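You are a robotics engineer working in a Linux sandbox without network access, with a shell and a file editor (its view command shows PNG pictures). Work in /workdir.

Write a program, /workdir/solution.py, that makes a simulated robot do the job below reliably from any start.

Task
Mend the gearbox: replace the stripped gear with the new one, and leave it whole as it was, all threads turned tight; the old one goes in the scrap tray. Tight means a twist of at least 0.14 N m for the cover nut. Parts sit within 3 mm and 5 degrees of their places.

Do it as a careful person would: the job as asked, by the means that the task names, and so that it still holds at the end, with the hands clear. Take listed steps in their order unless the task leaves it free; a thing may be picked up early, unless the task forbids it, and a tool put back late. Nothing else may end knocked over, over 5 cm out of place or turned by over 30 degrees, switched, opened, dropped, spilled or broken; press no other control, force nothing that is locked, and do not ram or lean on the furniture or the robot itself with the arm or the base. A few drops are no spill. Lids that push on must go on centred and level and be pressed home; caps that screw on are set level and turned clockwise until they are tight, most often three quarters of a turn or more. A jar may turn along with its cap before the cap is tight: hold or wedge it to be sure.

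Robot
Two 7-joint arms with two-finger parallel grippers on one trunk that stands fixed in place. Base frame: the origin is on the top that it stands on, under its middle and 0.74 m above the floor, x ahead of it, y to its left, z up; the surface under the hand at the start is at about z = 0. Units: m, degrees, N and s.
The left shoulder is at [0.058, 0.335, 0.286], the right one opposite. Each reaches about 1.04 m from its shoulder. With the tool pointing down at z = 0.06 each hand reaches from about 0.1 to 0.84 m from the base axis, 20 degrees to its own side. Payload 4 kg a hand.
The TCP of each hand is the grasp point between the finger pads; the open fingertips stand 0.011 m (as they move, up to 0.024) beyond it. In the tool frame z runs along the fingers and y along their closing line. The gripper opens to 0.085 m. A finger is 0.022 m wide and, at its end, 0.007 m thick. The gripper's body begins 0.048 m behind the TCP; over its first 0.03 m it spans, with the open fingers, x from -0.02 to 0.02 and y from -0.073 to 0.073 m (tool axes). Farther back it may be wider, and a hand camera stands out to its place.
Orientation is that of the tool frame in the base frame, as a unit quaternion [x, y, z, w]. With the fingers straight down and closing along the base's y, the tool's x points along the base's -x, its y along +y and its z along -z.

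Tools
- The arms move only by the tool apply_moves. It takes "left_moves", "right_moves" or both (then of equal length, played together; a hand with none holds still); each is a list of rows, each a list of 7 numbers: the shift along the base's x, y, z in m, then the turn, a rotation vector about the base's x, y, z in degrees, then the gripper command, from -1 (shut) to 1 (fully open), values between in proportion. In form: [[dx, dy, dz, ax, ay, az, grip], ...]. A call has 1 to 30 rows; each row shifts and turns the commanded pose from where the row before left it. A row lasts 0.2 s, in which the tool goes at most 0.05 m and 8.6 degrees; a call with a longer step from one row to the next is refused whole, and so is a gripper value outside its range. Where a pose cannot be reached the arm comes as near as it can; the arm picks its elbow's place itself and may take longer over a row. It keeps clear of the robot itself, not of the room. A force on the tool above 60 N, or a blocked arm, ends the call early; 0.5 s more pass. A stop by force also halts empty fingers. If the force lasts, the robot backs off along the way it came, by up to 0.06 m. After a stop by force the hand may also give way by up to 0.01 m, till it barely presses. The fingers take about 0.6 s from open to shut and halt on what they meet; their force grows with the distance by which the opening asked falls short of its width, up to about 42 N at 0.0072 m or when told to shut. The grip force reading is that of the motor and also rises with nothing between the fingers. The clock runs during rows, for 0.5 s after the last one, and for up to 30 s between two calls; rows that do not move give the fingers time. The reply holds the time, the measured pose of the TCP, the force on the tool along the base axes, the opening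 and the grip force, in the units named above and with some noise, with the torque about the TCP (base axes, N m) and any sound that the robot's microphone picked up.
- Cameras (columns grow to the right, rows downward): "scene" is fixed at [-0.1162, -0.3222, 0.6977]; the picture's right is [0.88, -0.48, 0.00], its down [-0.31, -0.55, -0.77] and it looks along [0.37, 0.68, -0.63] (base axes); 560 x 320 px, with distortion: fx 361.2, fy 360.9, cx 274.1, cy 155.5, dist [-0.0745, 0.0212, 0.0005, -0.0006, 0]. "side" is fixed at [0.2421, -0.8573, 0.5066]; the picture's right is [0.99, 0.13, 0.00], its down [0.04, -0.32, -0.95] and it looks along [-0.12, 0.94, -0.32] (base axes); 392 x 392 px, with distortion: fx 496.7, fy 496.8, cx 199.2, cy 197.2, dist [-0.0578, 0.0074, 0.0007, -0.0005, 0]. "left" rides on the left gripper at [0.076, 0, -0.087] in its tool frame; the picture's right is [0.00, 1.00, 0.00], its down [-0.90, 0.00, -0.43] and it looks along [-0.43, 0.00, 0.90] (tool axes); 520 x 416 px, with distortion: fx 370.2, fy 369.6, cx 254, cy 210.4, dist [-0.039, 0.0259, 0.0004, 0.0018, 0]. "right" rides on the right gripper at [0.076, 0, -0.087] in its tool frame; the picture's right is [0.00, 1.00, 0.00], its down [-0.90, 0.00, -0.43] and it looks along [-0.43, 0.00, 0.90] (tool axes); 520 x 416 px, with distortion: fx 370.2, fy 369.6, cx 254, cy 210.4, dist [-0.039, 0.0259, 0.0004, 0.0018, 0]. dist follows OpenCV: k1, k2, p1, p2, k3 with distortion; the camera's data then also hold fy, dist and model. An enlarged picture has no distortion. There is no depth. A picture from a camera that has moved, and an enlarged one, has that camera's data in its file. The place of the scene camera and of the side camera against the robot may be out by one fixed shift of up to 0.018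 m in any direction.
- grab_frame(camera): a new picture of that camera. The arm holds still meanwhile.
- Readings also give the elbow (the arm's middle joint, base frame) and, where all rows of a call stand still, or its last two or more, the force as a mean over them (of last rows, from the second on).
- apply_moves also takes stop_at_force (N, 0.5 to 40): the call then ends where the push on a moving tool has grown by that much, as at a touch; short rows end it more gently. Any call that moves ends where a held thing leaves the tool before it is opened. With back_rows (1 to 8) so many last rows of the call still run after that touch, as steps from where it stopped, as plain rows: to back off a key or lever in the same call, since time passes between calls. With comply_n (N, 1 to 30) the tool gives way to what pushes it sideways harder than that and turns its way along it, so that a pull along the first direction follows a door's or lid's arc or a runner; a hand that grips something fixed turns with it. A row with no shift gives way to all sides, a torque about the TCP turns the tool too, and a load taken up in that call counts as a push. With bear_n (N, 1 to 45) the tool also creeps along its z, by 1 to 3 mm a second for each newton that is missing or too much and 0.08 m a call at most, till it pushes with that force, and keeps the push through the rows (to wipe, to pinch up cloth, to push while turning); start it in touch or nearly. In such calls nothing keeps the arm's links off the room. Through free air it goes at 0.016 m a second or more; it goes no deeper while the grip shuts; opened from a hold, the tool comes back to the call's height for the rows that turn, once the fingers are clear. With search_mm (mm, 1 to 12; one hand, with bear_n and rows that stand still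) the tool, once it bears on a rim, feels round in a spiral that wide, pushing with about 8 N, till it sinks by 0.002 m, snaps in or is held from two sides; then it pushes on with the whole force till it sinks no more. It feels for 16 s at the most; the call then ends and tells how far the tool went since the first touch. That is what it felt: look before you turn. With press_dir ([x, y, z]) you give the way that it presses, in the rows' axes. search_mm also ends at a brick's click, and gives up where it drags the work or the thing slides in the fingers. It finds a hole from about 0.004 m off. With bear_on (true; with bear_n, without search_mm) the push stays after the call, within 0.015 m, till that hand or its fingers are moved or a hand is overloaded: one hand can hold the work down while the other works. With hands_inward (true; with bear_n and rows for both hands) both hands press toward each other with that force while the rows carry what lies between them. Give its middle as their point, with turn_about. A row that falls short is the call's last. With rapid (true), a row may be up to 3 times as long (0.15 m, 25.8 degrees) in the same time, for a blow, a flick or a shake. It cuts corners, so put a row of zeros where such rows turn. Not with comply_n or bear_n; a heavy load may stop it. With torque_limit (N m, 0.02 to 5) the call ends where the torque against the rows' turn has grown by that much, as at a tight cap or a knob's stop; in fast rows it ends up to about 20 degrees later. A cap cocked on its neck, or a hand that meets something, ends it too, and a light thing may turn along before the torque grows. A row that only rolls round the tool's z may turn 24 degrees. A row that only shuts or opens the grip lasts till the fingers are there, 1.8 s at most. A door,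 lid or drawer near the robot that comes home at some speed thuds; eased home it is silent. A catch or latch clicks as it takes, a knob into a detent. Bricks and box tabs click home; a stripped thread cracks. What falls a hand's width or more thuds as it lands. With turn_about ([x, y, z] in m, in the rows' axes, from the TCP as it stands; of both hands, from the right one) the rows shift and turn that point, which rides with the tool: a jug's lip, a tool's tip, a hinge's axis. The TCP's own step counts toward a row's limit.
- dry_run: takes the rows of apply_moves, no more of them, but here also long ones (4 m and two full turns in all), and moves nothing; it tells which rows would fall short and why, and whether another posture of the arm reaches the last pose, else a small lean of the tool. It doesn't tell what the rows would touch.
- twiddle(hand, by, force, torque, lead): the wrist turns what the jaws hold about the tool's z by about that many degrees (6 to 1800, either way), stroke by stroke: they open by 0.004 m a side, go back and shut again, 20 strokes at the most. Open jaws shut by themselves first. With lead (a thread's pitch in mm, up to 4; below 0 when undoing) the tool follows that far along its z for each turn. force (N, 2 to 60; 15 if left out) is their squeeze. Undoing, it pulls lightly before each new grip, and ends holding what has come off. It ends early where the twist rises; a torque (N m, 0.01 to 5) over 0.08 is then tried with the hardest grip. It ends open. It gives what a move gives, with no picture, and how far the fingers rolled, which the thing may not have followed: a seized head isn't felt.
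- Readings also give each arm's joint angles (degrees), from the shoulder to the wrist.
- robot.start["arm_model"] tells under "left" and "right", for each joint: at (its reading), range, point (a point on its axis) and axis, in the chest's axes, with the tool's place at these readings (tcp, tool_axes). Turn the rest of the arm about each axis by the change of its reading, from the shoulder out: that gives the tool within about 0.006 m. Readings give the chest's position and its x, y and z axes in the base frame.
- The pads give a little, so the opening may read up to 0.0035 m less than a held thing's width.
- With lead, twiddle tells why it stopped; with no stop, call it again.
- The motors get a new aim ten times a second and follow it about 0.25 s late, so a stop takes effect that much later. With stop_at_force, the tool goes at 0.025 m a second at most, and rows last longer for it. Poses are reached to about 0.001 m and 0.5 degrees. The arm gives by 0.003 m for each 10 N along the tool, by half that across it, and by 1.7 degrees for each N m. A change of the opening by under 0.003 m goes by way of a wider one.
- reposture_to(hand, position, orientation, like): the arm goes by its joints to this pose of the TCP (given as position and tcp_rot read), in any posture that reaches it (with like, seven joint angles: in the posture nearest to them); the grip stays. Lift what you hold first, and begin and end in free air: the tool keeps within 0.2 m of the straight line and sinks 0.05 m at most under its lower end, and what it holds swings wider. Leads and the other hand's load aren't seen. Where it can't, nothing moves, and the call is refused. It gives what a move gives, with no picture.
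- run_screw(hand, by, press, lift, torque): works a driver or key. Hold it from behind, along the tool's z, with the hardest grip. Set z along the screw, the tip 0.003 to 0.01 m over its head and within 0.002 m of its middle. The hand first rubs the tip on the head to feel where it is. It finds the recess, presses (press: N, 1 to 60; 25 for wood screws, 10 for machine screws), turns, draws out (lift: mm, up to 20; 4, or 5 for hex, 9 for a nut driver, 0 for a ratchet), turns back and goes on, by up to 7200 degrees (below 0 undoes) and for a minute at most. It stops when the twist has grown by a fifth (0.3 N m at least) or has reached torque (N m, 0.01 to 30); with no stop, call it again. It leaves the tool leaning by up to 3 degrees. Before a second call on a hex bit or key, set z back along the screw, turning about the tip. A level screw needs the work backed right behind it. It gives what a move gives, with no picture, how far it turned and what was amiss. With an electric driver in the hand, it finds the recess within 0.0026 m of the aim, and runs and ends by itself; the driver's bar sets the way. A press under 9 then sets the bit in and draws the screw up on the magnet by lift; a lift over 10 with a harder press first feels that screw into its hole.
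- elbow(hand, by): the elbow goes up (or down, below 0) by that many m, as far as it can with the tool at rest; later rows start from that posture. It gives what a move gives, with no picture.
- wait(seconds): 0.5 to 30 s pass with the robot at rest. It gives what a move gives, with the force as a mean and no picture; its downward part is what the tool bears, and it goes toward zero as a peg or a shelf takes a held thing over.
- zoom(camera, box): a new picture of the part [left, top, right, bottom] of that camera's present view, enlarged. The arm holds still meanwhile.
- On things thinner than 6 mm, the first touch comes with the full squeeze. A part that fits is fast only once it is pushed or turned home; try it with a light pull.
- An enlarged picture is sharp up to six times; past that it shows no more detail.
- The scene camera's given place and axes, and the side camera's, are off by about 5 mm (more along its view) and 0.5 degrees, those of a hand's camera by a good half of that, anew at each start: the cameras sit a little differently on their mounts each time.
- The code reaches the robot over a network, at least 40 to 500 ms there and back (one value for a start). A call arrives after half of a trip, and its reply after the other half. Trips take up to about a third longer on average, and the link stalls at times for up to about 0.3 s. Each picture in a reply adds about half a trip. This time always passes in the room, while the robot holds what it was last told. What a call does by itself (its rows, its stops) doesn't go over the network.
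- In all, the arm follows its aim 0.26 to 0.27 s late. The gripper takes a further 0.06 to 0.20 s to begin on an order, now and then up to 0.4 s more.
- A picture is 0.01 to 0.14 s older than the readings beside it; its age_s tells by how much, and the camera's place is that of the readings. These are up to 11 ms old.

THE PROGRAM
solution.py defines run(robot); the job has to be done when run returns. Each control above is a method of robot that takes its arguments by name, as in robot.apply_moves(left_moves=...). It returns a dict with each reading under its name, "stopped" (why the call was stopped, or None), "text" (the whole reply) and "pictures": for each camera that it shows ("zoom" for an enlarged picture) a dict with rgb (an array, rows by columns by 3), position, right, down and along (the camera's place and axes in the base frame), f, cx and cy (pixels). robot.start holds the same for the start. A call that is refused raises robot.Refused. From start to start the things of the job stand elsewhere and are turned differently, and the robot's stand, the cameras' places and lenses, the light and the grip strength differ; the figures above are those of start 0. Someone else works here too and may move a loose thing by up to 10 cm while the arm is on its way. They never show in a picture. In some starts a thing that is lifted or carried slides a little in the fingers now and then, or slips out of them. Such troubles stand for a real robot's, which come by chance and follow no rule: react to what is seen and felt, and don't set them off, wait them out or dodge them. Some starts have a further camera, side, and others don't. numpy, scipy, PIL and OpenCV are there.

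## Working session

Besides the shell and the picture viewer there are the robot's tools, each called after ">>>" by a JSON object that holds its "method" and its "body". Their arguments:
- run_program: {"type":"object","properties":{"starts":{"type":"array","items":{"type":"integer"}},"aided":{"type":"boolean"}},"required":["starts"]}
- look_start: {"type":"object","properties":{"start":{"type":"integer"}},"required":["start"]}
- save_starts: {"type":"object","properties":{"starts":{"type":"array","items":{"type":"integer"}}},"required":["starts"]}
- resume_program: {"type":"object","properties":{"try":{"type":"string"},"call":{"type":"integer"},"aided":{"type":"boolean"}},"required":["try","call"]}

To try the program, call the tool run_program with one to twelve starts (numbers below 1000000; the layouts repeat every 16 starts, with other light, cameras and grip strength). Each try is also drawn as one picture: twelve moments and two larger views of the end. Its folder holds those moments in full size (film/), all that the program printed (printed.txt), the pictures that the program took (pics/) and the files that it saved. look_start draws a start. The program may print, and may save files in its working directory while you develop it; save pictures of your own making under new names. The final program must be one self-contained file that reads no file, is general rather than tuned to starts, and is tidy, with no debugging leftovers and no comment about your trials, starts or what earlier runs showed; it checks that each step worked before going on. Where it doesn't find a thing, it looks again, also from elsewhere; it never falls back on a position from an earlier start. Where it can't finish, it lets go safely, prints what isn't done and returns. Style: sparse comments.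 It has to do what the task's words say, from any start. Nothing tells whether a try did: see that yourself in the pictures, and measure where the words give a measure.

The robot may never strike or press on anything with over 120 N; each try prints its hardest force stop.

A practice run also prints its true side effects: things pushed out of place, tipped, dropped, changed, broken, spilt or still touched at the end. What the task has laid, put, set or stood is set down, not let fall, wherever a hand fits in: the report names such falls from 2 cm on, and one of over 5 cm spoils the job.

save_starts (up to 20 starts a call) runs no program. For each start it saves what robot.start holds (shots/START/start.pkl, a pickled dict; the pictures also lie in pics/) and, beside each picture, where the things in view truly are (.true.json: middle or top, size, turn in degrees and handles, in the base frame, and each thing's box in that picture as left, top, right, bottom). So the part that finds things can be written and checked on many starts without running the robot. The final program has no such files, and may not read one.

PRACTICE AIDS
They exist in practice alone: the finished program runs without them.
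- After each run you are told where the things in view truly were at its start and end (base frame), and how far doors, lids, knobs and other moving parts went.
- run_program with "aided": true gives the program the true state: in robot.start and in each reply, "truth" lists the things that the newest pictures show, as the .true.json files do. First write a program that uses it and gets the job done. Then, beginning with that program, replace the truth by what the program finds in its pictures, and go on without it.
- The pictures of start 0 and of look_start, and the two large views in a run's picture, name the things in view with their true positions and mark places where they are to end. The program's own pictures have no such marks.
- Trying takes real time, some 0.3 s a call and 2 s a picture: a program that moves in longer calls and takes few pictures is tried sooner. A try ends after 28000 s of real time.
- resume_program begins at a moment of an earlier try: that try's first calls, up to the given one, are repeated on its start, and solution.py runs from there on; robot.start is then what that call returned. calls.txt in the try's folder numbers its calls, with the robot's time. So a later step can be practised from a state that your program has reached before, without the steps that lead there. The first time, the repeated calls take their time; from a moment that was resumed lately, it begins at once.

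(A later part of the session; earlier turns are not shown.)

>>> {"method": "run_program", "body": {"starts": [0,1,2,3,4,5], "aided": true}}

```text
start 0: the program ran to its end; ended at 70 s after 62 calls; force stops 0; side effects: none; picture: runs/019_start0/film.png
truly, at the start (base frame, m): new gear middle [0.262, 0.419, 0.024], turned -95.0 degrees; clutch spindle middle [0.16, 0.173, 0.057], turned -90.0 degrees; gear cover middle [0.16, 0.19, 0.058], turned -90.0 degrees; cover nut middle [0.16, 0.228, 0.069], turned -90.0 degrees; stripped gear middle [0.16, 0.197, 0.046], turned -90.0 degrees; scrap tray top [0.177, 0.039, 0.004], turned -106.0 degrees; gearbox leaflet middle [0.391, 0.153, 0.133], turned -89.0 degrees; scrap tray middle [0.177, 0.039, 0.013], turned -106.0 degrees; former cheek middle [0.213, -0.192, 0.02], turned -88.0 degrees; former cheek middle [0.125, -0.192, 0.02], turned -90.0 degrees; cheek rest middle [0.125, -0.192, 0.009], turned -90.0 degrees; gear block middle [0.17, 0.335, 0.009], turned -90.0 degrees; coil former leaflet middle [0.384, -0.36, 0.133], turned -90.0 degrees
truly, at the end (base frame, m): new gear middle [0.261, 0.42, 0.024], turned -95.0 degrees; clutch spindle middle [0.16, 0.173, 0.057], turned -90.0 degrees; gear cover middle [0.16, 0.19, 0.058], turned -90.0 degrees; cover nut middle [0.16, 0.228, 0.069], turned -90.0 degrees; stripped gear middle [0.16, 0.197, 0.046], turned -90.0 degrees; scrap tray top [0.177, 0.039, 0.004], turned -106.0 degrees; gearbox leaflet middle [0.391, 0.153, 0.133], turned -89.0 degrees; scrap tray middle [0.177, 0.039, 0.013], turned -106.0 degrees; gear block middle [0.17, 0.335, 0.009], turned -90.0 degrees; former cheek middle [0.213, -0.192, 0.02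], turned -88.0 degrees; former cheek middle [0.125, -0.192, 0.02], turned -90.0 degrees; cheek rest middle [0.125, -0.192, 0.009], turned -90.0 degrees
survey t17 [0.201 0.12  0.28 ] -255 8 w 0.0849 gf 0.1 gear [0.262 0.419 0.024] -95.0 0 in hand [-306. -135.  217.] tray [0.177, 0.039, 0.013]  []
plan t28 [0.19 0.13 0.17] -225 -0 w 0.0302 gf 0.0 gear [0.262 0.419 0.024] -95.0 0 in hand [-152. -256.  145.] tray [0.177, 0.039, 0.013]  []
plan -270 -15 11 True
above t36 [0.262 0.416 0.099] -270 -15 w 0.0302 gf 0.1 gear [0.262 0.419 0.024] -95.0 0 in hand [16. -0. 73.] tray [0.177, 0.039, 0.013]  []
at t40 [0.262 0.414 0.059] -270 -15 w 0.0302 gf 0.1 gear [0.262 0.419 0.024] -95.0 0 in hand [ 4. -0. 35.] tray [0.177, 0.039, 0.013]  []
grip t41 [0.262 0.414 0.059] -270 -15 w 0.0118 gf 41.8 gear [0.262 0.419 0.024] -95.0 0 in hand [ 5. -0. 35.] tray [0.177, 0.039, 0.013]  []
lift t42 [0.263 0.414 0.079] -270 -15 w 0.0118 gf 41.5 gear [0.263 0.419 0.044] -95.0 0 in hand [ 4.  0. 35.] tray [0.177, 0.039, 0.013]  []
up t44 [0.264 0.413 0.15 ] -270 -15 w 0.0118 gf 41.7 gear [0.264 0.417 0.114] -95.0 0 in hand [ 5.  1. 35.] tray [0.177, 0.039, 0.013]  []
c t47 [0.197 0.101 0.161] -270 -15 w 0.0118 gf 41.5 gear [0.197 0.106 0.126] -95.0 0 in hand [ 4.  0. 35.] tray [0.177, 0.039, 0.013]  []
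c t50 [0.262 0.415 0.149] -270 -15 w 0.0118 gf 41.6 gear [0.262 0.42  0.114] -95.0 0 in hand [ 4.  0. 35.] tray [0.177, 0.039, 0.013]  []
c t52 [0.2   0.099 0.161] -270 -15 w 0.0118 gf 41.5 gear [0.2   0.104 0.126] -95.0 0 in hand [ 4.  0. 35.] tray [0.177, 0.039, 0.013]  []
c t55 [0.263 0.414 0.151] -270 -15 w 0.0118 gf 41.4 gear [0.263 0.419 0.116] -95.0 0 in hand [ 4.  0. 35.] tray [0.177, 0.039, 0.013]  []
c t58 [0.2   0.1   0.159] -270 -15 w 0.0118 gf 42.1 gear [0.199 0.105 0.124] -95.0 0 in hand [ 5.  1. 35.] tray [0.177, 0.039, 0.013]  []
c t61 [0.261 0.415 0.15 ] -271 -15 w 0.0118 gf 41.4 gear [0.261 0.42  0.115] -96.0 0 in hand [ 4. -0. 36.] tray [0.177, 0.039, 0.013]  []
set t65 [0.261 0.415 0.059] -270 -15 w 0.0118 gf 41.8 gear [0.261 0.42  0.024] -95.0 0 in hand [ 4.  0. 35.] tray [0.177, 0.039, 0.013] stopped in row 10 (right hand): the force on the tool changed by as much as was asked; the commanded pose now lies on the row's line, as far along as the tool got []
rel t67 [0.261 0.414 0.15 ] -270 -15 w 0.0307 gf 0.1 gear [0.261 0.42  0.024] -95.0 0 in hand [ 27.  -0. 124.] tray [0.177, 0.039, 0.013]  []
end t70 [0.211 0.15  0.282] -180 8 w 0.0307 gf 0.0 gear [0.261 0.42  0.024] -95.0 0 in hand [  17. -268.  264.] tray [0.177, 0.039, 0.013]  []
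real 75.65542817115784

start 1: the program ran to its end; ended at 80 s after 51 calls; force stops 0; side effects: none; picture: runs/019_start1/film.png
truly, at the start (base frame, m): new gear middle [0.239, 0.323, 0.024], turned 78.0 degrees; clutch spindle middle [0.16, 0.173, 0.057], turned -90.0 degrees; gear cover middle [0.16, 0.19, 0.058], turned -90.0 degrees; cover nut middle [0.16, 0.228, 0.069], turned -90.0 degrees; stripped gear middle [0.16, 0.197, 0.046], turned -90.0 degrees; scrap tray top [0.011, 0.18, 0.004], turned 171.0 degrees; gearbox leaflet middle [0.39, 0.182, 0.133], turned -89.0 degrees; gear block middle [0.17, 0.335, 0.009], turned -90.0 degrees; former cheek middle [0.213, -0.192, 0.02], turned -88.0 degrees
truly, at the end (base frame, m): new gear middle [0.238, 0.324, 0.024], turned 79.0 degrees; clutch spindle middle [0.16, 0.173, 0.057], turned -90.0 degrees; gear cover middle [0.16, 0.19, 0.058], turned -90.0 degrees; cover nut middle [0.16, 0.228, 0.069], turned -90.0 degrees; stripped gear middle [0.16, 0.197, 0.046], turned -90.0 degrees; scrap tray top [0.011, 0.18, 0.004], turned 171.0 degrees; gearbox leaflet middle [0.39, 0.182, 0.133], turned -89.0 degrees; gear block middle [0.17, 0.335, 0.009], turned -90.0 degrees; scrap tray middle [0.011, 0.18, 0.013], turned 171.0 degrees; former cheek middle [0.213, -0.192, 0.02], turned -88.0 degrees; cheek rest middle [0.125, -0.192, 0.009], turned -90.0 degrees
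survey t21 [0.2   0.121 0.282] -255 8 w 0.0849 gf 0.1 gear [0.239 0.323 0.024] 78.0 0 in hand [-219.  -91.  230.] tray [0.011, 0.18, 0.013]  []
plan t36 [0.19  0.131 0.17 ] -225 -0 w 0.0295 gf 0.1 gear [0.239 0.323 0.024] 78.0 0 in hand [-102. -171.  146.] tray [0.011, 0.18, 0.013]  []
plan -270 0 1 True
above t43 [0.241 0.324 0.1  ] -270 0 w 0.0295 gf 0.1 gear [0.239 0.323 0.024] 78.0 0 in hand [ 1.  2. 76.] tray [0.011, 0.18, 0.013]  []
at t49 [0.239 0.323 0.06 ] -270 0 w 0.0295 gf 0.1 gear [0.239 0.323 0.024] 78.0 0 in hand [-0. -0. 36.] tray [0.011, 0.18, 0.013]  []
grip t50 [0.24  0.322 0.06 ] -270 0 w 0.0119 gf 22.0 gear [0.239 0.323 0.024] 78.0 1 in hand [-1.  1. 36.] tray [0.011, 0.18, 0.013]  []
lift t52 [0.239 0.323 0.08 ] -270 0 w 0.0119 gf 21.7 gear [0.239 0.323 0.044] 78.0 1 in hand [ 0.  0. 36.] tray [0.011, 0.18, 0.013]  []
up t53 [0.239 0.324 0.15 ] -270 0 w 0.0117 gf 13.6 gear [0.239 0.324 0.114] 79.0 1 in hand [-0.  0. 36.] tray [0.011, 0.18, 0.013]  []
c t56 [0.201 0.099 0.159] -270 -0 w 0.0117 gf 21.9 gear [0.201 0.1   0.123] 79.0 1 in hand [-1. -0. 36.] tray [0.011, 0.18, 0.013]  []
c t58 [0.24  0.324 0.15 ] -270 -0 w 0.0117 gf 21.8 gear [0.24  0.324 0.114] 78.0 1 in hand [-0. -0. 36.] tray [0.011, 0.18, 0.013]  []
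c t61 [0.198 0.097 0.161] -270 0 w 0.0117 gf 21.9 gear [0.197 0.098 0.125] 79.0 0 in hand [-1.  1. 36.] tray [0.011, 0.18, 0.013]  []
c t64 [0.239 0.325 0.151] -270 0 w 0.0117 gf 22.2 gear [0.239 0.325 0.115] 79.0 1 in hand [ 0.  0. 36.] tray [0.011, 0.18, 0.013]  []
c t66 [0.2   0.104 0.16 ] -270 -0 w 0.0117 gf 22.0 gear [0.2   0.104 0.124] 79.0 0 in hand [-0. -0. 36.] tray [0.011, 0.18, 0.013]  []
c t68 [0.24  0.32  0.147] -270 0 w 0.0117 gf 22.4 gear [0.239 0.321 0.111] 78.0 1 in hand [-1.  1. 36.] tray [0.011, 0.18, 0.013]  []
set t73 [0.238 0.324 0.06 ] -270 0 w 0.0117 gf 21.7 gear [0.238 0.324 0.024] 78.0 1 in hand [-0.  0. 36.] tray [0.011, 0.18, 0.013] stopped in row 11 (right hand): the force on the tool changed by as much as was asked; the commanded pose now lies on the row's line, as far along as the tool got []
rel t76 [0.239 0.322 0.151] -270 0 w 0.03 gf 0.1 gear [0.238 0.324 0.024] 79.0 0 in hand [ -2.   1. 127.] tray [0.011, 0.18, 0.013]  []
end t79 [0.211 0.152 0.279] -180 8 w 0.03 gf 0.1 gear [0.238 0.324 0.024] 79.0 0 in hand [  -8. -172.  257.] tray [0.011, 0.18, 0.013]  []
real 80.2909893989563

start 2: the program ran to its end; ended at 71 s after 54 calls; force stops 0; side effects: none; picture: runs/019_start2/film.png
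truly, at the start (base frame, m): new gear middle [0.241, 0.186, 0.024], turned 70.0 degrees; clutch spindle middle [0.16, 0.173, 0.057], turned -90.0 degrees; gear cover middle [0.16, 0.19, 0.058], turned -90.0 degrees; cover nut middle [0.16, 0.228, 0.069], turned -90.0 degrees; stripped gear middle [0.16, 0.197, 0.046], turned -90.0 degrees; scrap tray top [0.044, 0.172, 0.004], turned -12.0 degrees; gearbox leaflet middle [0.391, 0.178, 0.133], turned -90.0 degrees; former cheek middle [0.213, -0.192, 0.02], turned -88.0 degrees; gear block middle [0.17, 0.335, 0.009], turned -90.0 degrees; former cheek middle [0.125, -0.192, 0.02], turned -90.0 degrees; scrap tray middle [0.044, 0.172, 0.013], turned -12.0 degrees; cheek rest middle [0.125, -0.192, 0.009], turned -90.0 degrees
truly, at the end (base frame, m): new gear middle [0.241, 0.186, 0.024], turned 70.0 degrees; clutch spindle middle [0.16, 0.173, 0.057], turned -90.0 degrees; gear cover middle [0.16, 0.19, 0.058], turned -90.0 degrees; cover nut middle [0.16, 0.228, 0.069], turned -90.0 degrees; stripped gear middle [0.16, 0.197, 0.046], turned -90.0 degrees; scrap tray top [0.044, 0.172, 0.004], turned -12.0 degrees; gearbox leaflet middle [0.391, 0.178, 0.133], turned -90.0 degrees; scrap tray middle [0.044, 0.172, 0.013], turned -12.0 degrees; gear block middle [0.17, 0.335, 0.009], turned -90.0 degrees; former cheek middle [0.213, -0.192, 0.02], turned -88.0 degrees; former cheek middle [0.125, -0.192, 0.02], turned -90.0 degrees; cheek rest middle [0.125, -0.192, 0.009], turned -90.0 degrees
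survey t20 [0.2   0.12  0.284] -255 8 w 0.0852 gf 0.1 gear [0.241 0.186 0.024] 70.0 0 in hand [-86. -56. 251.] tray [0.044, 0.172, 0.013]  []
plan t35 [0.19  0.128 0.17 ] -225 -0 w 0.0306 gf 0.1 gear [0.241 0.186 0.024] 70.0 0 in hand [ -5. -77. 146.] tray [0.044, 0.172, 0.013]  []
plan -180 0 1 True
above t38 [0.243 0.186 0.101] -180 0 w 0.0306 gf 0.0 gear [0.241 0.186 0.024] 70.0 0 in hand [-2.  0. 77.] tray [0.044, 0.172, 0.013]  []
at t47 [0.242 0.186 0.059] -180 -0 w 0.0306 gf 0.0 gear [0.241 0.186 0.024] 70.0 0 in hand [-0.  0. 35.] tray [0.044, 0.172, 0.013]  []
grip t49 [0.242 0.186 0.06 ] -180 -0 w 0.012 gf 21.1 gear [0.241 0.186 0.024] 70.0 1 in hand [-1.  0. 36.] tray [0.044, 0.172, 0.013]  []
lift t50 [0.241 0.186 0.08 ] -180 0 w 0.012 gf 21.0 gear [0.241 0.186 0.045] 70.0 1 in hand [-0.  0. 35.] tray [0.044, 0.172, 0.013]  []
up t52 [0.242 0.186 0.152] -180 0 w 0.012 gf 20.8 gear [0.242 0.186 0.116] 70.0 1 in hand [-0.  0. 35.] tray [0.044, 0.172, 0.013]  []
c t53 [0.199 0.101 0.159] -180 -0 w 0.012 gf 21.3 gear [0.198 0.101 0.123] 70.0 1 in hand [-1.  0. 36.] tray [0.044, 0.172, 0.013]  []
c t55 [0.242 0.184 0.15 ] -180 0 w 0.012 gf 20.7 gear [0.242 0.184 0.114] 70.0 1 in hand [-0. -0. 35.] tray [0.044, 0.172, 0.013]  []
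c t56 [0.199 0.102 0.16 ] -180 0 w 0.012 gf 20.5 gear [0.198 0.102 0.125] 70.0 1 in hand [-1.  0. 35.] tray [0.044, 0.172, 0.013]  []
c t58 [0.24  0.184 0.15 ] -180 -0 w 0.012 gf 21.1 gear [0.239 0.184 0.114] 70.0 1 in hand [-1.  0. 36.] tray [0.044, 0.172, 0.013]  []
c t60 [0.202 0.099 0.161] -180 0 w 0.012 gf 21.2 gear [0.201 0.099 0.126] 70.0 1 in hand [-0. -0. 35.] tray [0.044, 0.172, 0.013]  []
c t61 [0.24  0.188 0.147] -180 -0 w 0.012 gf 20.7 gear [0.24  0.187 0.112] 70.0 1 in hand [-0.  1. 35.] tray [0.044, 0.172, 0.013]  []
set t66 [0.242 0.186 0.06 ] -180 0 w 0.012 gf 20.4 gear [0.241 0.186 0.024] 70.0 1 in hand [-1. -0. 36.] tray [0.044, 0.172, 0.013] stopped in row 10 (right hand): the force on the tool changed by as much as was asked; the commanded pose now lies on the row's line, as far along as the tool got []
rel t68 [0.24  0.186 0.15 ] -180 0 w 0.0297 gf 0.0 gear [0.241 0.186 0.024] 70.0 0 in hand [  0.   0. 126.] tray [0.044, 0.172, 0.013]  []
end t70 [0.209 0.152 0.281] -180 8 w 0.0297 gf 0.0 gear [0.241 0.186 0.024] 70.0 0 in hand [ -5. -34. 259.] tray [0.044, 0.172, 0.013]  []
real 72.1643054485321

start 3: the program ran to its end; ended at 62 s after 50 calls; force stops 0; side effects: none; picture: runs/019_start3/film.png
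truly, at the start (base frame, m): new gear middle [0.238, 0.304, 0.024], turned 177.0 degrees; clutch spindle middle [0.16, 0.173, 0.057], turned -90.0 degrees; gear cover middle [0.16, 0.19, 0.058], turned -90.0 degrees; cover nut middle [0.16, 0.228, 0.069], turned -90.0 degrees; stripped gear middle [0.16, 0.197, 0.046], turned -90.0 degrees; scrap tray top [0.141, 0.032, 0.004], turned -103.0 degrees; gearbox leaflet middle [0.384, 0.193, 0.133], turned -89.0 degrees; scrap tray middle [0.141, 0.032, 0.013], turned -103.0 degrees; former cheek middle [0.213, -0.192, 0.02], turned -88.0 degrees; former cheek middle [0.125, -0.192, 0.02], turned -90.0 degrees; coil former leaflet middle [0.384, -0.36, 0.133], turned -90.0 degrees; cheek rest middle [0.125, -0.192, 0.009], turned -90.0 degrees
truly, at the end (base frame, m): new gear middle [0.237, 0.304, 0.024], turned 177.0 degrees; clutch spindle middle [0.16, 0.173, 0.057], turned -90.0 degrees; gear cover middle [0.16, 0.19, 0.058], turned -90.0 degrees; cover nut middle [0.16, 0.228, 0.069], turned -90.0 degrees; stripped gear middle [0.16, 0.197, 0.046], turned -90.0 degrees; scrap tray top [0.141, 0.032, 0.004], turned -103.0 degrees; gearbox leaflet middle [0.384, 0.193, 0.133], turned -89.0 degrees; scrap tray middle [0.141, 0.032, 0.013], turned -103.0 degrees; gear block middle [0.17, 0.335, 0.009], turned -90.0 degrees; former cheek middle [0.213, -0.192, 0.02], turned -88.0 degrees; former cheek middle [0.125, -0.192, 0.02], turned -90.0 degrees; cheek rest middle [0.125, -0.192, 0.009], turned -90.0 degrees
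survey t17 [0.2   0.119 0.282] -255 8 w 0.0852 gf 0.0 gear [0.238 0.304 0.024] 177.0 0 in hand [-203.  -84.  232.] tray [0.141, 0.032, 0.013]  []
plan t28 [0.19  0.129 0.17 ] -225 0 w 0.03 gf 0.0 gear [0.238 0.304 0.024] 177.0 0 in hand [ -91. -157.  147.] tray [0.141, 0.032, 0.013]  []
plan -270 0 1 True
above t34 [0.238 0.304 0.1  ] -270 -0 w 0.03 gf 0.2 gear [0.238 0.304 0.024] 177.0 0 in hand [ 0. -1. 76.] tray [0.141, 0.032, 0.013]  []
at t37 [0.238 0.304 0.06 ] -270 0 w 0.03 gf 0.1 gear [0.238 0.304 0.024] 177.0 0 in hand [-0. -0. 36.] tray [0.141, 0.032, 0.013]  []
grip t38 [0.238 0.304 0.06 ] -270 0 w 0.0121 gf 34.0 gear [0.238 0.304 0.024] 177.0 1 in hand [-0. -0. 36.] tray [0.141, 0.032, 0.013]  []
lift t40 [0.239 0.304 0.08 ] -270 0 w 0.0121 gf 34.1 gear [0.239 0.304 0.044] 177.0 0 in hand [ 0.  0. 36.] tray [0.141, 0.032, 0.013]  []
up t41 [0.238 0.303 0.15 ] -270 -0 w 0.0121 gf 33.8 gear [0.237 0.303 0.114] 177.0 1 in hand [ 0.  0. 36.] tray [0.141, 0.032, 0.013]  []
c t42 [0.201 0.101 0.16 ] -270 -0 w 0.0121 gf 34.1 gear [0.201 0.102 0.124] 177.0 1 in hand [-0. -0. 36.] tray [0.141, 0.032, 0.013]  []
c t44 [0.238 0.304 0.15 ] -270 0 w 0.0121 gf 33.8 gear [0.238 0.304 0.114] 177.0 0 in hand [-0.  1. 36.] tray [0.141, 0.032, 0.013]  []
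c t46 [0.199 0.101 0.159] -270 0 w 0.0121 gf 34.3 gear [0.199 0.101 0.123] 177.0 0 in hand [-0.  0. 36.] tray [0.141, 0.032, 0.013]  []
c t48 [0.239 0.305 0.15 ] -270 -0 w 0.0121 gf 34.4 gear [0.238 0.305 0.114] 177.0 0 in hand [-0.  1. 36.] tray [0.141, 0.032, 0.013]  []
c t50 [0.199 0.099 0.16 ] -270 -0 w 0.0121 gf 34.0 gear [0.199 0.099 0.125] 177.0 0 in hand [ 0.  0. 35.] tray [0.141, 0.032, 0.013]  []
c t52 [0.239 0.304 0.151] -270 -0 w 0.0121 gf 33.9 gear [0.238 0.305 0.114] 177.0 1 in hand [-1.  1. 37.] tray [0.141, 0.032, 0.013]  []
set t56 [0.238 0.304 0.06 ] -270 0 w 0.0121 gf 34.2 gear [0.237 0.304 0.024] 177.0 0 in hand [ 0.  1. 36.] tray [0.141, 0.032, 0.013] stopped in row 10 (right hand): the force on the tool changed by as much as was asked; the commanded pose now lies on the row's line, as far along as the tool got []
rel t58 [0.237 0.303 0.15 ] -270 -0 w 0.0303 gf 0.1 gear [0.237 0.304 0.024] 177.0 0 in hand [ -0.   0. 126.] tray [0.141, 0.032, 0.013]  []
end t62 [0.212 0.15  0.28 ] -180 8 w 0.0303 gf 0.1 gear [0.237 0.304 0.024] 177.0 0 in hand [ -11. -154.  257.] tray [0.141, 0.032, 0.013]  []
real 68.38941860198975

start 4: the program ran to its end; ended at 90 s after 55 calls; force stops 0; side effects: none; picture: runs/019_start4/film.png
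truly, at the start (base frame, m): new gear middle [0.05, 0.146, 0.024], turned -16.0 degrees; clutch spindle middle [0.16, 0.173, 0.057], turned -90.0 degrees; gear cover middle [0.16, 0.19, 0.058], turned -90.0 degrees; cover nut middle [0.16, 0.228, 0.069], turned -90.0 degrees; stripped gear middle [0.16, 0.197, 0.046], turned -90.0 degrees; scrap tray top [0.123, 0.037, 0.004], turned -91.0 degrees; gearbox leaflet middle [0.36, 0.206, 0.133], turned -85.0 degrees; scrap tray middle [0.123, 0.037, 0.013], turned -91.0 degrees; former cheek middle [0.213, -0.192, 0.02], turned -88.0 degrees; former cheek middle [0.125, -0.192, 0.02], turned -90.0 degrees; gear block middle [0.17, 0.335, 0.009], turned -90.0 degrees; cheek rest middle [0.125, -0.192, 0.009], turned -90.0 degrees; coil former leaflet middle [0.384, -0.36, 0.133], turned -90.0 degrees
truly, at the end (base frame, m): new gear middle [0.05, 0.145, 0.024], turned -16.0 degrees; clutch spindle middle [0.16, 0.173, 0.057], turned -90.0 degrees; gear cover middle [0.16, 0.19, 0.058], turned -90.0 degrees; cover nut middle [0.16, 0.228, 0.069], turned -90.0 degrees; stripped gear middle [0.16, 0.197, 0.046], turned -90.0 degrees; scrap tray top [0.123, 0.037, 0.004], turned -91.0 degrees; gearbox leaflet middle [0.36, 0.206, 0.133], turned -85.0 degrees; scrap tray middle [0.123, 0.037, 0.013], turned -91.0 degrees; gear block middle [0.17, 0.335, 0.009], turned -90.0 degrees; narrow wedge block middle [0.065, 0.985, 0.009], turned -90.0 degrees; former cheek middle [0.213, -0.192, 0.02], turned -88.0 degrees; former cheek middle [0.125, -0.192, 0.02], turned -90.0 degrees; cheek rest middle [0.125, -0.192, 0.009], turned -90.0 degrees
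survey t24 [0.199 0.12  0.281] -255 8 w 0.0849 gf 0.1 gear [0.05  0.146 0.024] -16.0 0 in hand [-98. 137. 246.] tray [0.123, 0.037, 0.013]  []
plan t42 [0.191 0.131 0.171] -225 -0 w 0.0303 gf 0.1 gear [0.05  0.146 0.024] -16.0 0 in hand [-110.   89.  147.] tray [0.123, 0.037, 0.013]  []
plan -270 0 1 True
above t50 [0.051 0.146 0.099] -270 0 w 0.0303 gf 0.1 gear [0.05  0.146 0.024] -16.0 0 in hand [-1.  1. 75.] tray [0.123, 0.037, 0.013]  []
at t59 [0.05  0.146 0.061] -270 -0 w 0.0303 gf 0.1 gear [0.05  0.146 0.024] -16.0 0 in hand [ 0. -0. 37.] tray [0.123, 0.037, 0.013]  []
grip t60 [0.05  0.146 0.06 ] -270 -0 w 0.0117 gf 29.5 gear [0.05  0.146 0.024] -16.0 0 in hand [ 0. -0. 37.] tray [0.123, 0.037, 0.013]  []
lift t63 [0.051 0.146 0.08 ] -270 0 w 0.0117 gf 30.0 gear [0.051 0.145 0.044] -16.0 0 in hand [ 1.  0. 36.] tray [0.123, 0.037, 0.013]  []
up t64 [0.05  0.146 0.149] -270 0 w 0.0117 gf 29.1 gear [0.05  0.145 0.112] -16.0 1 in hand [ 0. -0. 37.] tray [0.123, 0.037, 0.013]  []
c t66 [0.199 0.1   0.161] -270 0 w 0.0117 gf 29.9 gear [0.199 0.1   0.124] -16.0 0 in hand [ 0.  0. 37.] tray [0.123, 0.037, 0.013]  []
c t68 [0.051 0.146 0.148] -270 -0 w 0.0117 gf 29.9 gear [0.05  0.146 0.112] -16.0 0 in hand [ 0.  0. 36.] tray [0.123, 0.037, 0.013]  []
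c t70 [0.2   0.1   0.161] -270 0 w 0.0117 gf 29.6 gear [0.2   0.099 0.125] -16.0 1 in hand [ 1. -0. 36.] tray [0.123, 0.037, 0.013]  []
c t73 [0.05  0.146 0.15 ] -270 0 w 0.0117 gf 29.9 gear [0.05  0.145 0.114] -16.0 1 in hand [ 0. -0. 36.] tray [0.123, 0.037, 0.013]  []
c t75 [0.199 0.101 0.16 ] -270 0 w 0.0117 gf 29.7 gear [0.199 0.1   0.124] -17.0 1 in hand [ 1. -0. 37.] tray [0.123, 0.037, 0.013]  []
c t78 [0.05  0.146 0.15 ] -270 0 w 0.0117 gf 29.5 gear [0.05  0.146 0.113] -16.0 0 in hand [ 0.  0. 37.] tray [0.123, 0.037, 0.013]  []
set t82 [0.05  0.146 0.06 ] -270 0 w 0.0117 gf 29.9 gear [0.05  0.145 0.024] -16.0 0 in hand [ 1. -0. 36.] tray [0.123, 0.037, 0.013] stopped in row 10 (right hand): the force on the tool changed by as much as was asked; the commanded pose now lies on the row's line, as far along as the tool got []
rel t85 [0.05  0.146 0.15 ] -270 -0 w 0.0298 gf 0.0 gear [0.05  0.145 0.024] -16.0 0 in hand [  1.   0. 126.] tray [0.123, 0.037, 0.013]  []
end t89 [0.209 0.149 0.279] -180 8 w 0.0298 gf 0.1 gear [0.05  0.145 0.024] -16.0 0 in hand [-193.    3.  231.] tray [0.123, 0.037, 0.013]  []
real 80.30713939666748

start 5: the program ran to its end; ended at 60 s after 53 calls; force stops 0; side effects: none; picture: runs/019_start5/film.png
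truly, at the start (base frame, m): new gear middle [0.229, 0.102, 0.024], turned -15.0 degrees; clutch spindle middle [0.16, 0.223, 0.057], turned -90.0 degrees; gear cover middle [0.16, 0.24, 0.058], turned -90.0 degrees; cover nut middle [0.16, 0.278, 0.069], turned -90.0 degrees; stripped gear middle [0.16, 0.247, 0.046], turned -90.0 degrees; scrap tray top [0.071, 0.169, 0.004], turned -8.0 degrees; gearbox leaflet middle [0.385, 0.264, 0.133], turned -88.0 degrees; former cheek middle [0.213, -0.142, 0.02], turned -88.0 degrees; coil former leaflet middle [0.384, -0.31, 0.133], turned -90.0 degrees; gear block middle [0.17, 0.385, 0.009], turned -90.0 degrees; former cheek middle [0.125, -0.142, 0.02], turned -90.0 degrees
truly, at the end (base frame, m): new gear middle [0.228, 0.104, 0.024], turned -16.0 degrees; clutch spindle middle [0.16, 0.223, 0.057], turned -90.0 degrees; gear cover middle [0.16, 0.24, 0.058], turned -90.0 degrees; cover nut middle [0.16, 0.278, 0.069], turned -90.0 degrees; stripped gear middle [0.16, 0.247, 0.046], turned -90.0 degrees; scrap tray top [0.071, 0.169, 0.004], turned -8.0 degrees; gearbox leaflet middle [0.385, 0.264, 0.133], turned -88.0 degrees; scrap tray middle [0.071, 0.169, 0.013], turned -8.0 degrees; gear block middle [0.17, 0.385, 0.009], turned -90.0 degrees; former cheek middle [0.213, -0.142, 0.02], turned -88.0 degrees; former cheek middle [0.125, -0.142, 0.02], turned -90.0 degrees; cheek rest middle [0.125, -0.142, 0.009], turned -90.0 degrees; former cheek middle [0.037, -0.142, 0.02], turned -92.0 degrees
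survey t21 [0.199 0.121 0.279] -255 8 w 0.0854 gf 0.1 gear [0.229 0.102 0.024] -15.0 0 in hand [ -9. -22. 256.] tray [0.071, 0.169, 0.013]  []
plan t33 [0.19 0.13 0.17] -225 0 w 0.03 gf 0.1 gear [0.229 0.102 0.024] -15.0 0 in hand [ 47.  -7. 146.] tray [0.071, 0.169, 0.013]  []
plan -270 0 1 True
above t36 [0.229 0.102 0.1  ] -270 -0 w 0.03 gf 0.1 gear [0.229 0.102 0.024] -15.0 0 in hand [-0. -0. 76.] tray [0.071, 0.169, 0.013]  []
at t41 [0.23  0.102 0.059] -270 -0 w 0.03 gf 0.1 gear [0.229 0.102 0.024] -15.0 0 in hand [ 0.  1. 35.] tray [0.071, 0.169, 0.013]  []
grip t42 [0.23  0.102 0.059] -270 -0 w 0.012 gf 40.6 gear [0.229 0.102 0.024] -16.0 1 in hand [ 0.  1. 35.] tray [0.071, 0.169, 0.013]  []
lift t44 [0.229 0.101 0.081] -270 -0 w 0.012 gf 40.6 gear [0.229 0.101 0.046] -16.0 1 in hand [-0. -0. 35.] tray [0.071, 0.169, 0.013]  []
up t45 [0.23  0.101 0.152] -270 -0 w 0.012 gf 40.7 gear [0.229 0.101 0.116] -16.0 1 in hand [ 0.  1. 36.] tray [0.071, 0.169, 0.013]  []
c t45 [0.201 0.101 0.16 ] -270 0 w 0.012 gf 40.8 gear [0.201 0.101 0.125] -16.0 1 in hand [-0.  0. 35.] tray [0.071, 0.169, 0.013]  []
c t46 [0.227 0.101 0.149] -270 0 w 0.012 gf 40.9 gear [0.227 0.101 0.113] -16.0 2 in hand [ 0.  0. 36.] tray [0.071, 0.169, 0.013]  []
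c t47 [0.199 0.1   0.159] -270 -0 w 0.012 gf 41.0 gear [0.199 0.1   0.124] -16.0 1 in hand [ 0.  0. 35.] tray [0.071, 0.169, 0.013]  []
c t48 [0.229 0.102 0.149] -270 0 w 0.012 gf 40.9 gear [0.228 0.101 0.114] -16.0 2 in hand [ 0.  1. 35.] tray [0.071, 0.169, 0.013]  []
c t49 [0.2   0.099 0.16 ] -270 -0 w 0.012 gf 40.9 gear [0.2   0.1   0.125] -16.0 1 in hand [-1.  0. 35.] tray [0.071, 0.169, 0.013]  []
c t50 [0.23  0.104 0.15 ] -270 -0 w 0.012 gf 41.3 gear [0.23  0.104 0.115] -16.0 1 in hand [-0.  0. 35.] tray [0.071, 0.169, 0.013]  []
set t54 [0.228 0.104 0.059] -270 0 w 0.012 gf 40.6 gear [0.228 0.104 0.024] -16.0 1 in hand [-0.  1. 35.] tray [0.071, 0.169, 0.013] stopped in row 11 (right hand): the force on the tool changed by as much as was asked; the commanded pose now lies on the row's line, as far along as the tool got []
rel t56 [0.228 0.102 0.151] -270 -0 w 0.0297 gf 0.1 gear [0.228 0.104 0.024] -16.0 0 in hand [ -2.   0. 127.] tray [0.071, 0.169, 0.013]  []
end t60 [0.211 0.149 0.279] -180 8 w 0.0297 gf 0.0 gear [0.228 0.104 0.024] -16.0 0 in hand [-20.  43. 255.] tray [0.071, 0.169, 0.013]  []
real 65.55569815635681
```

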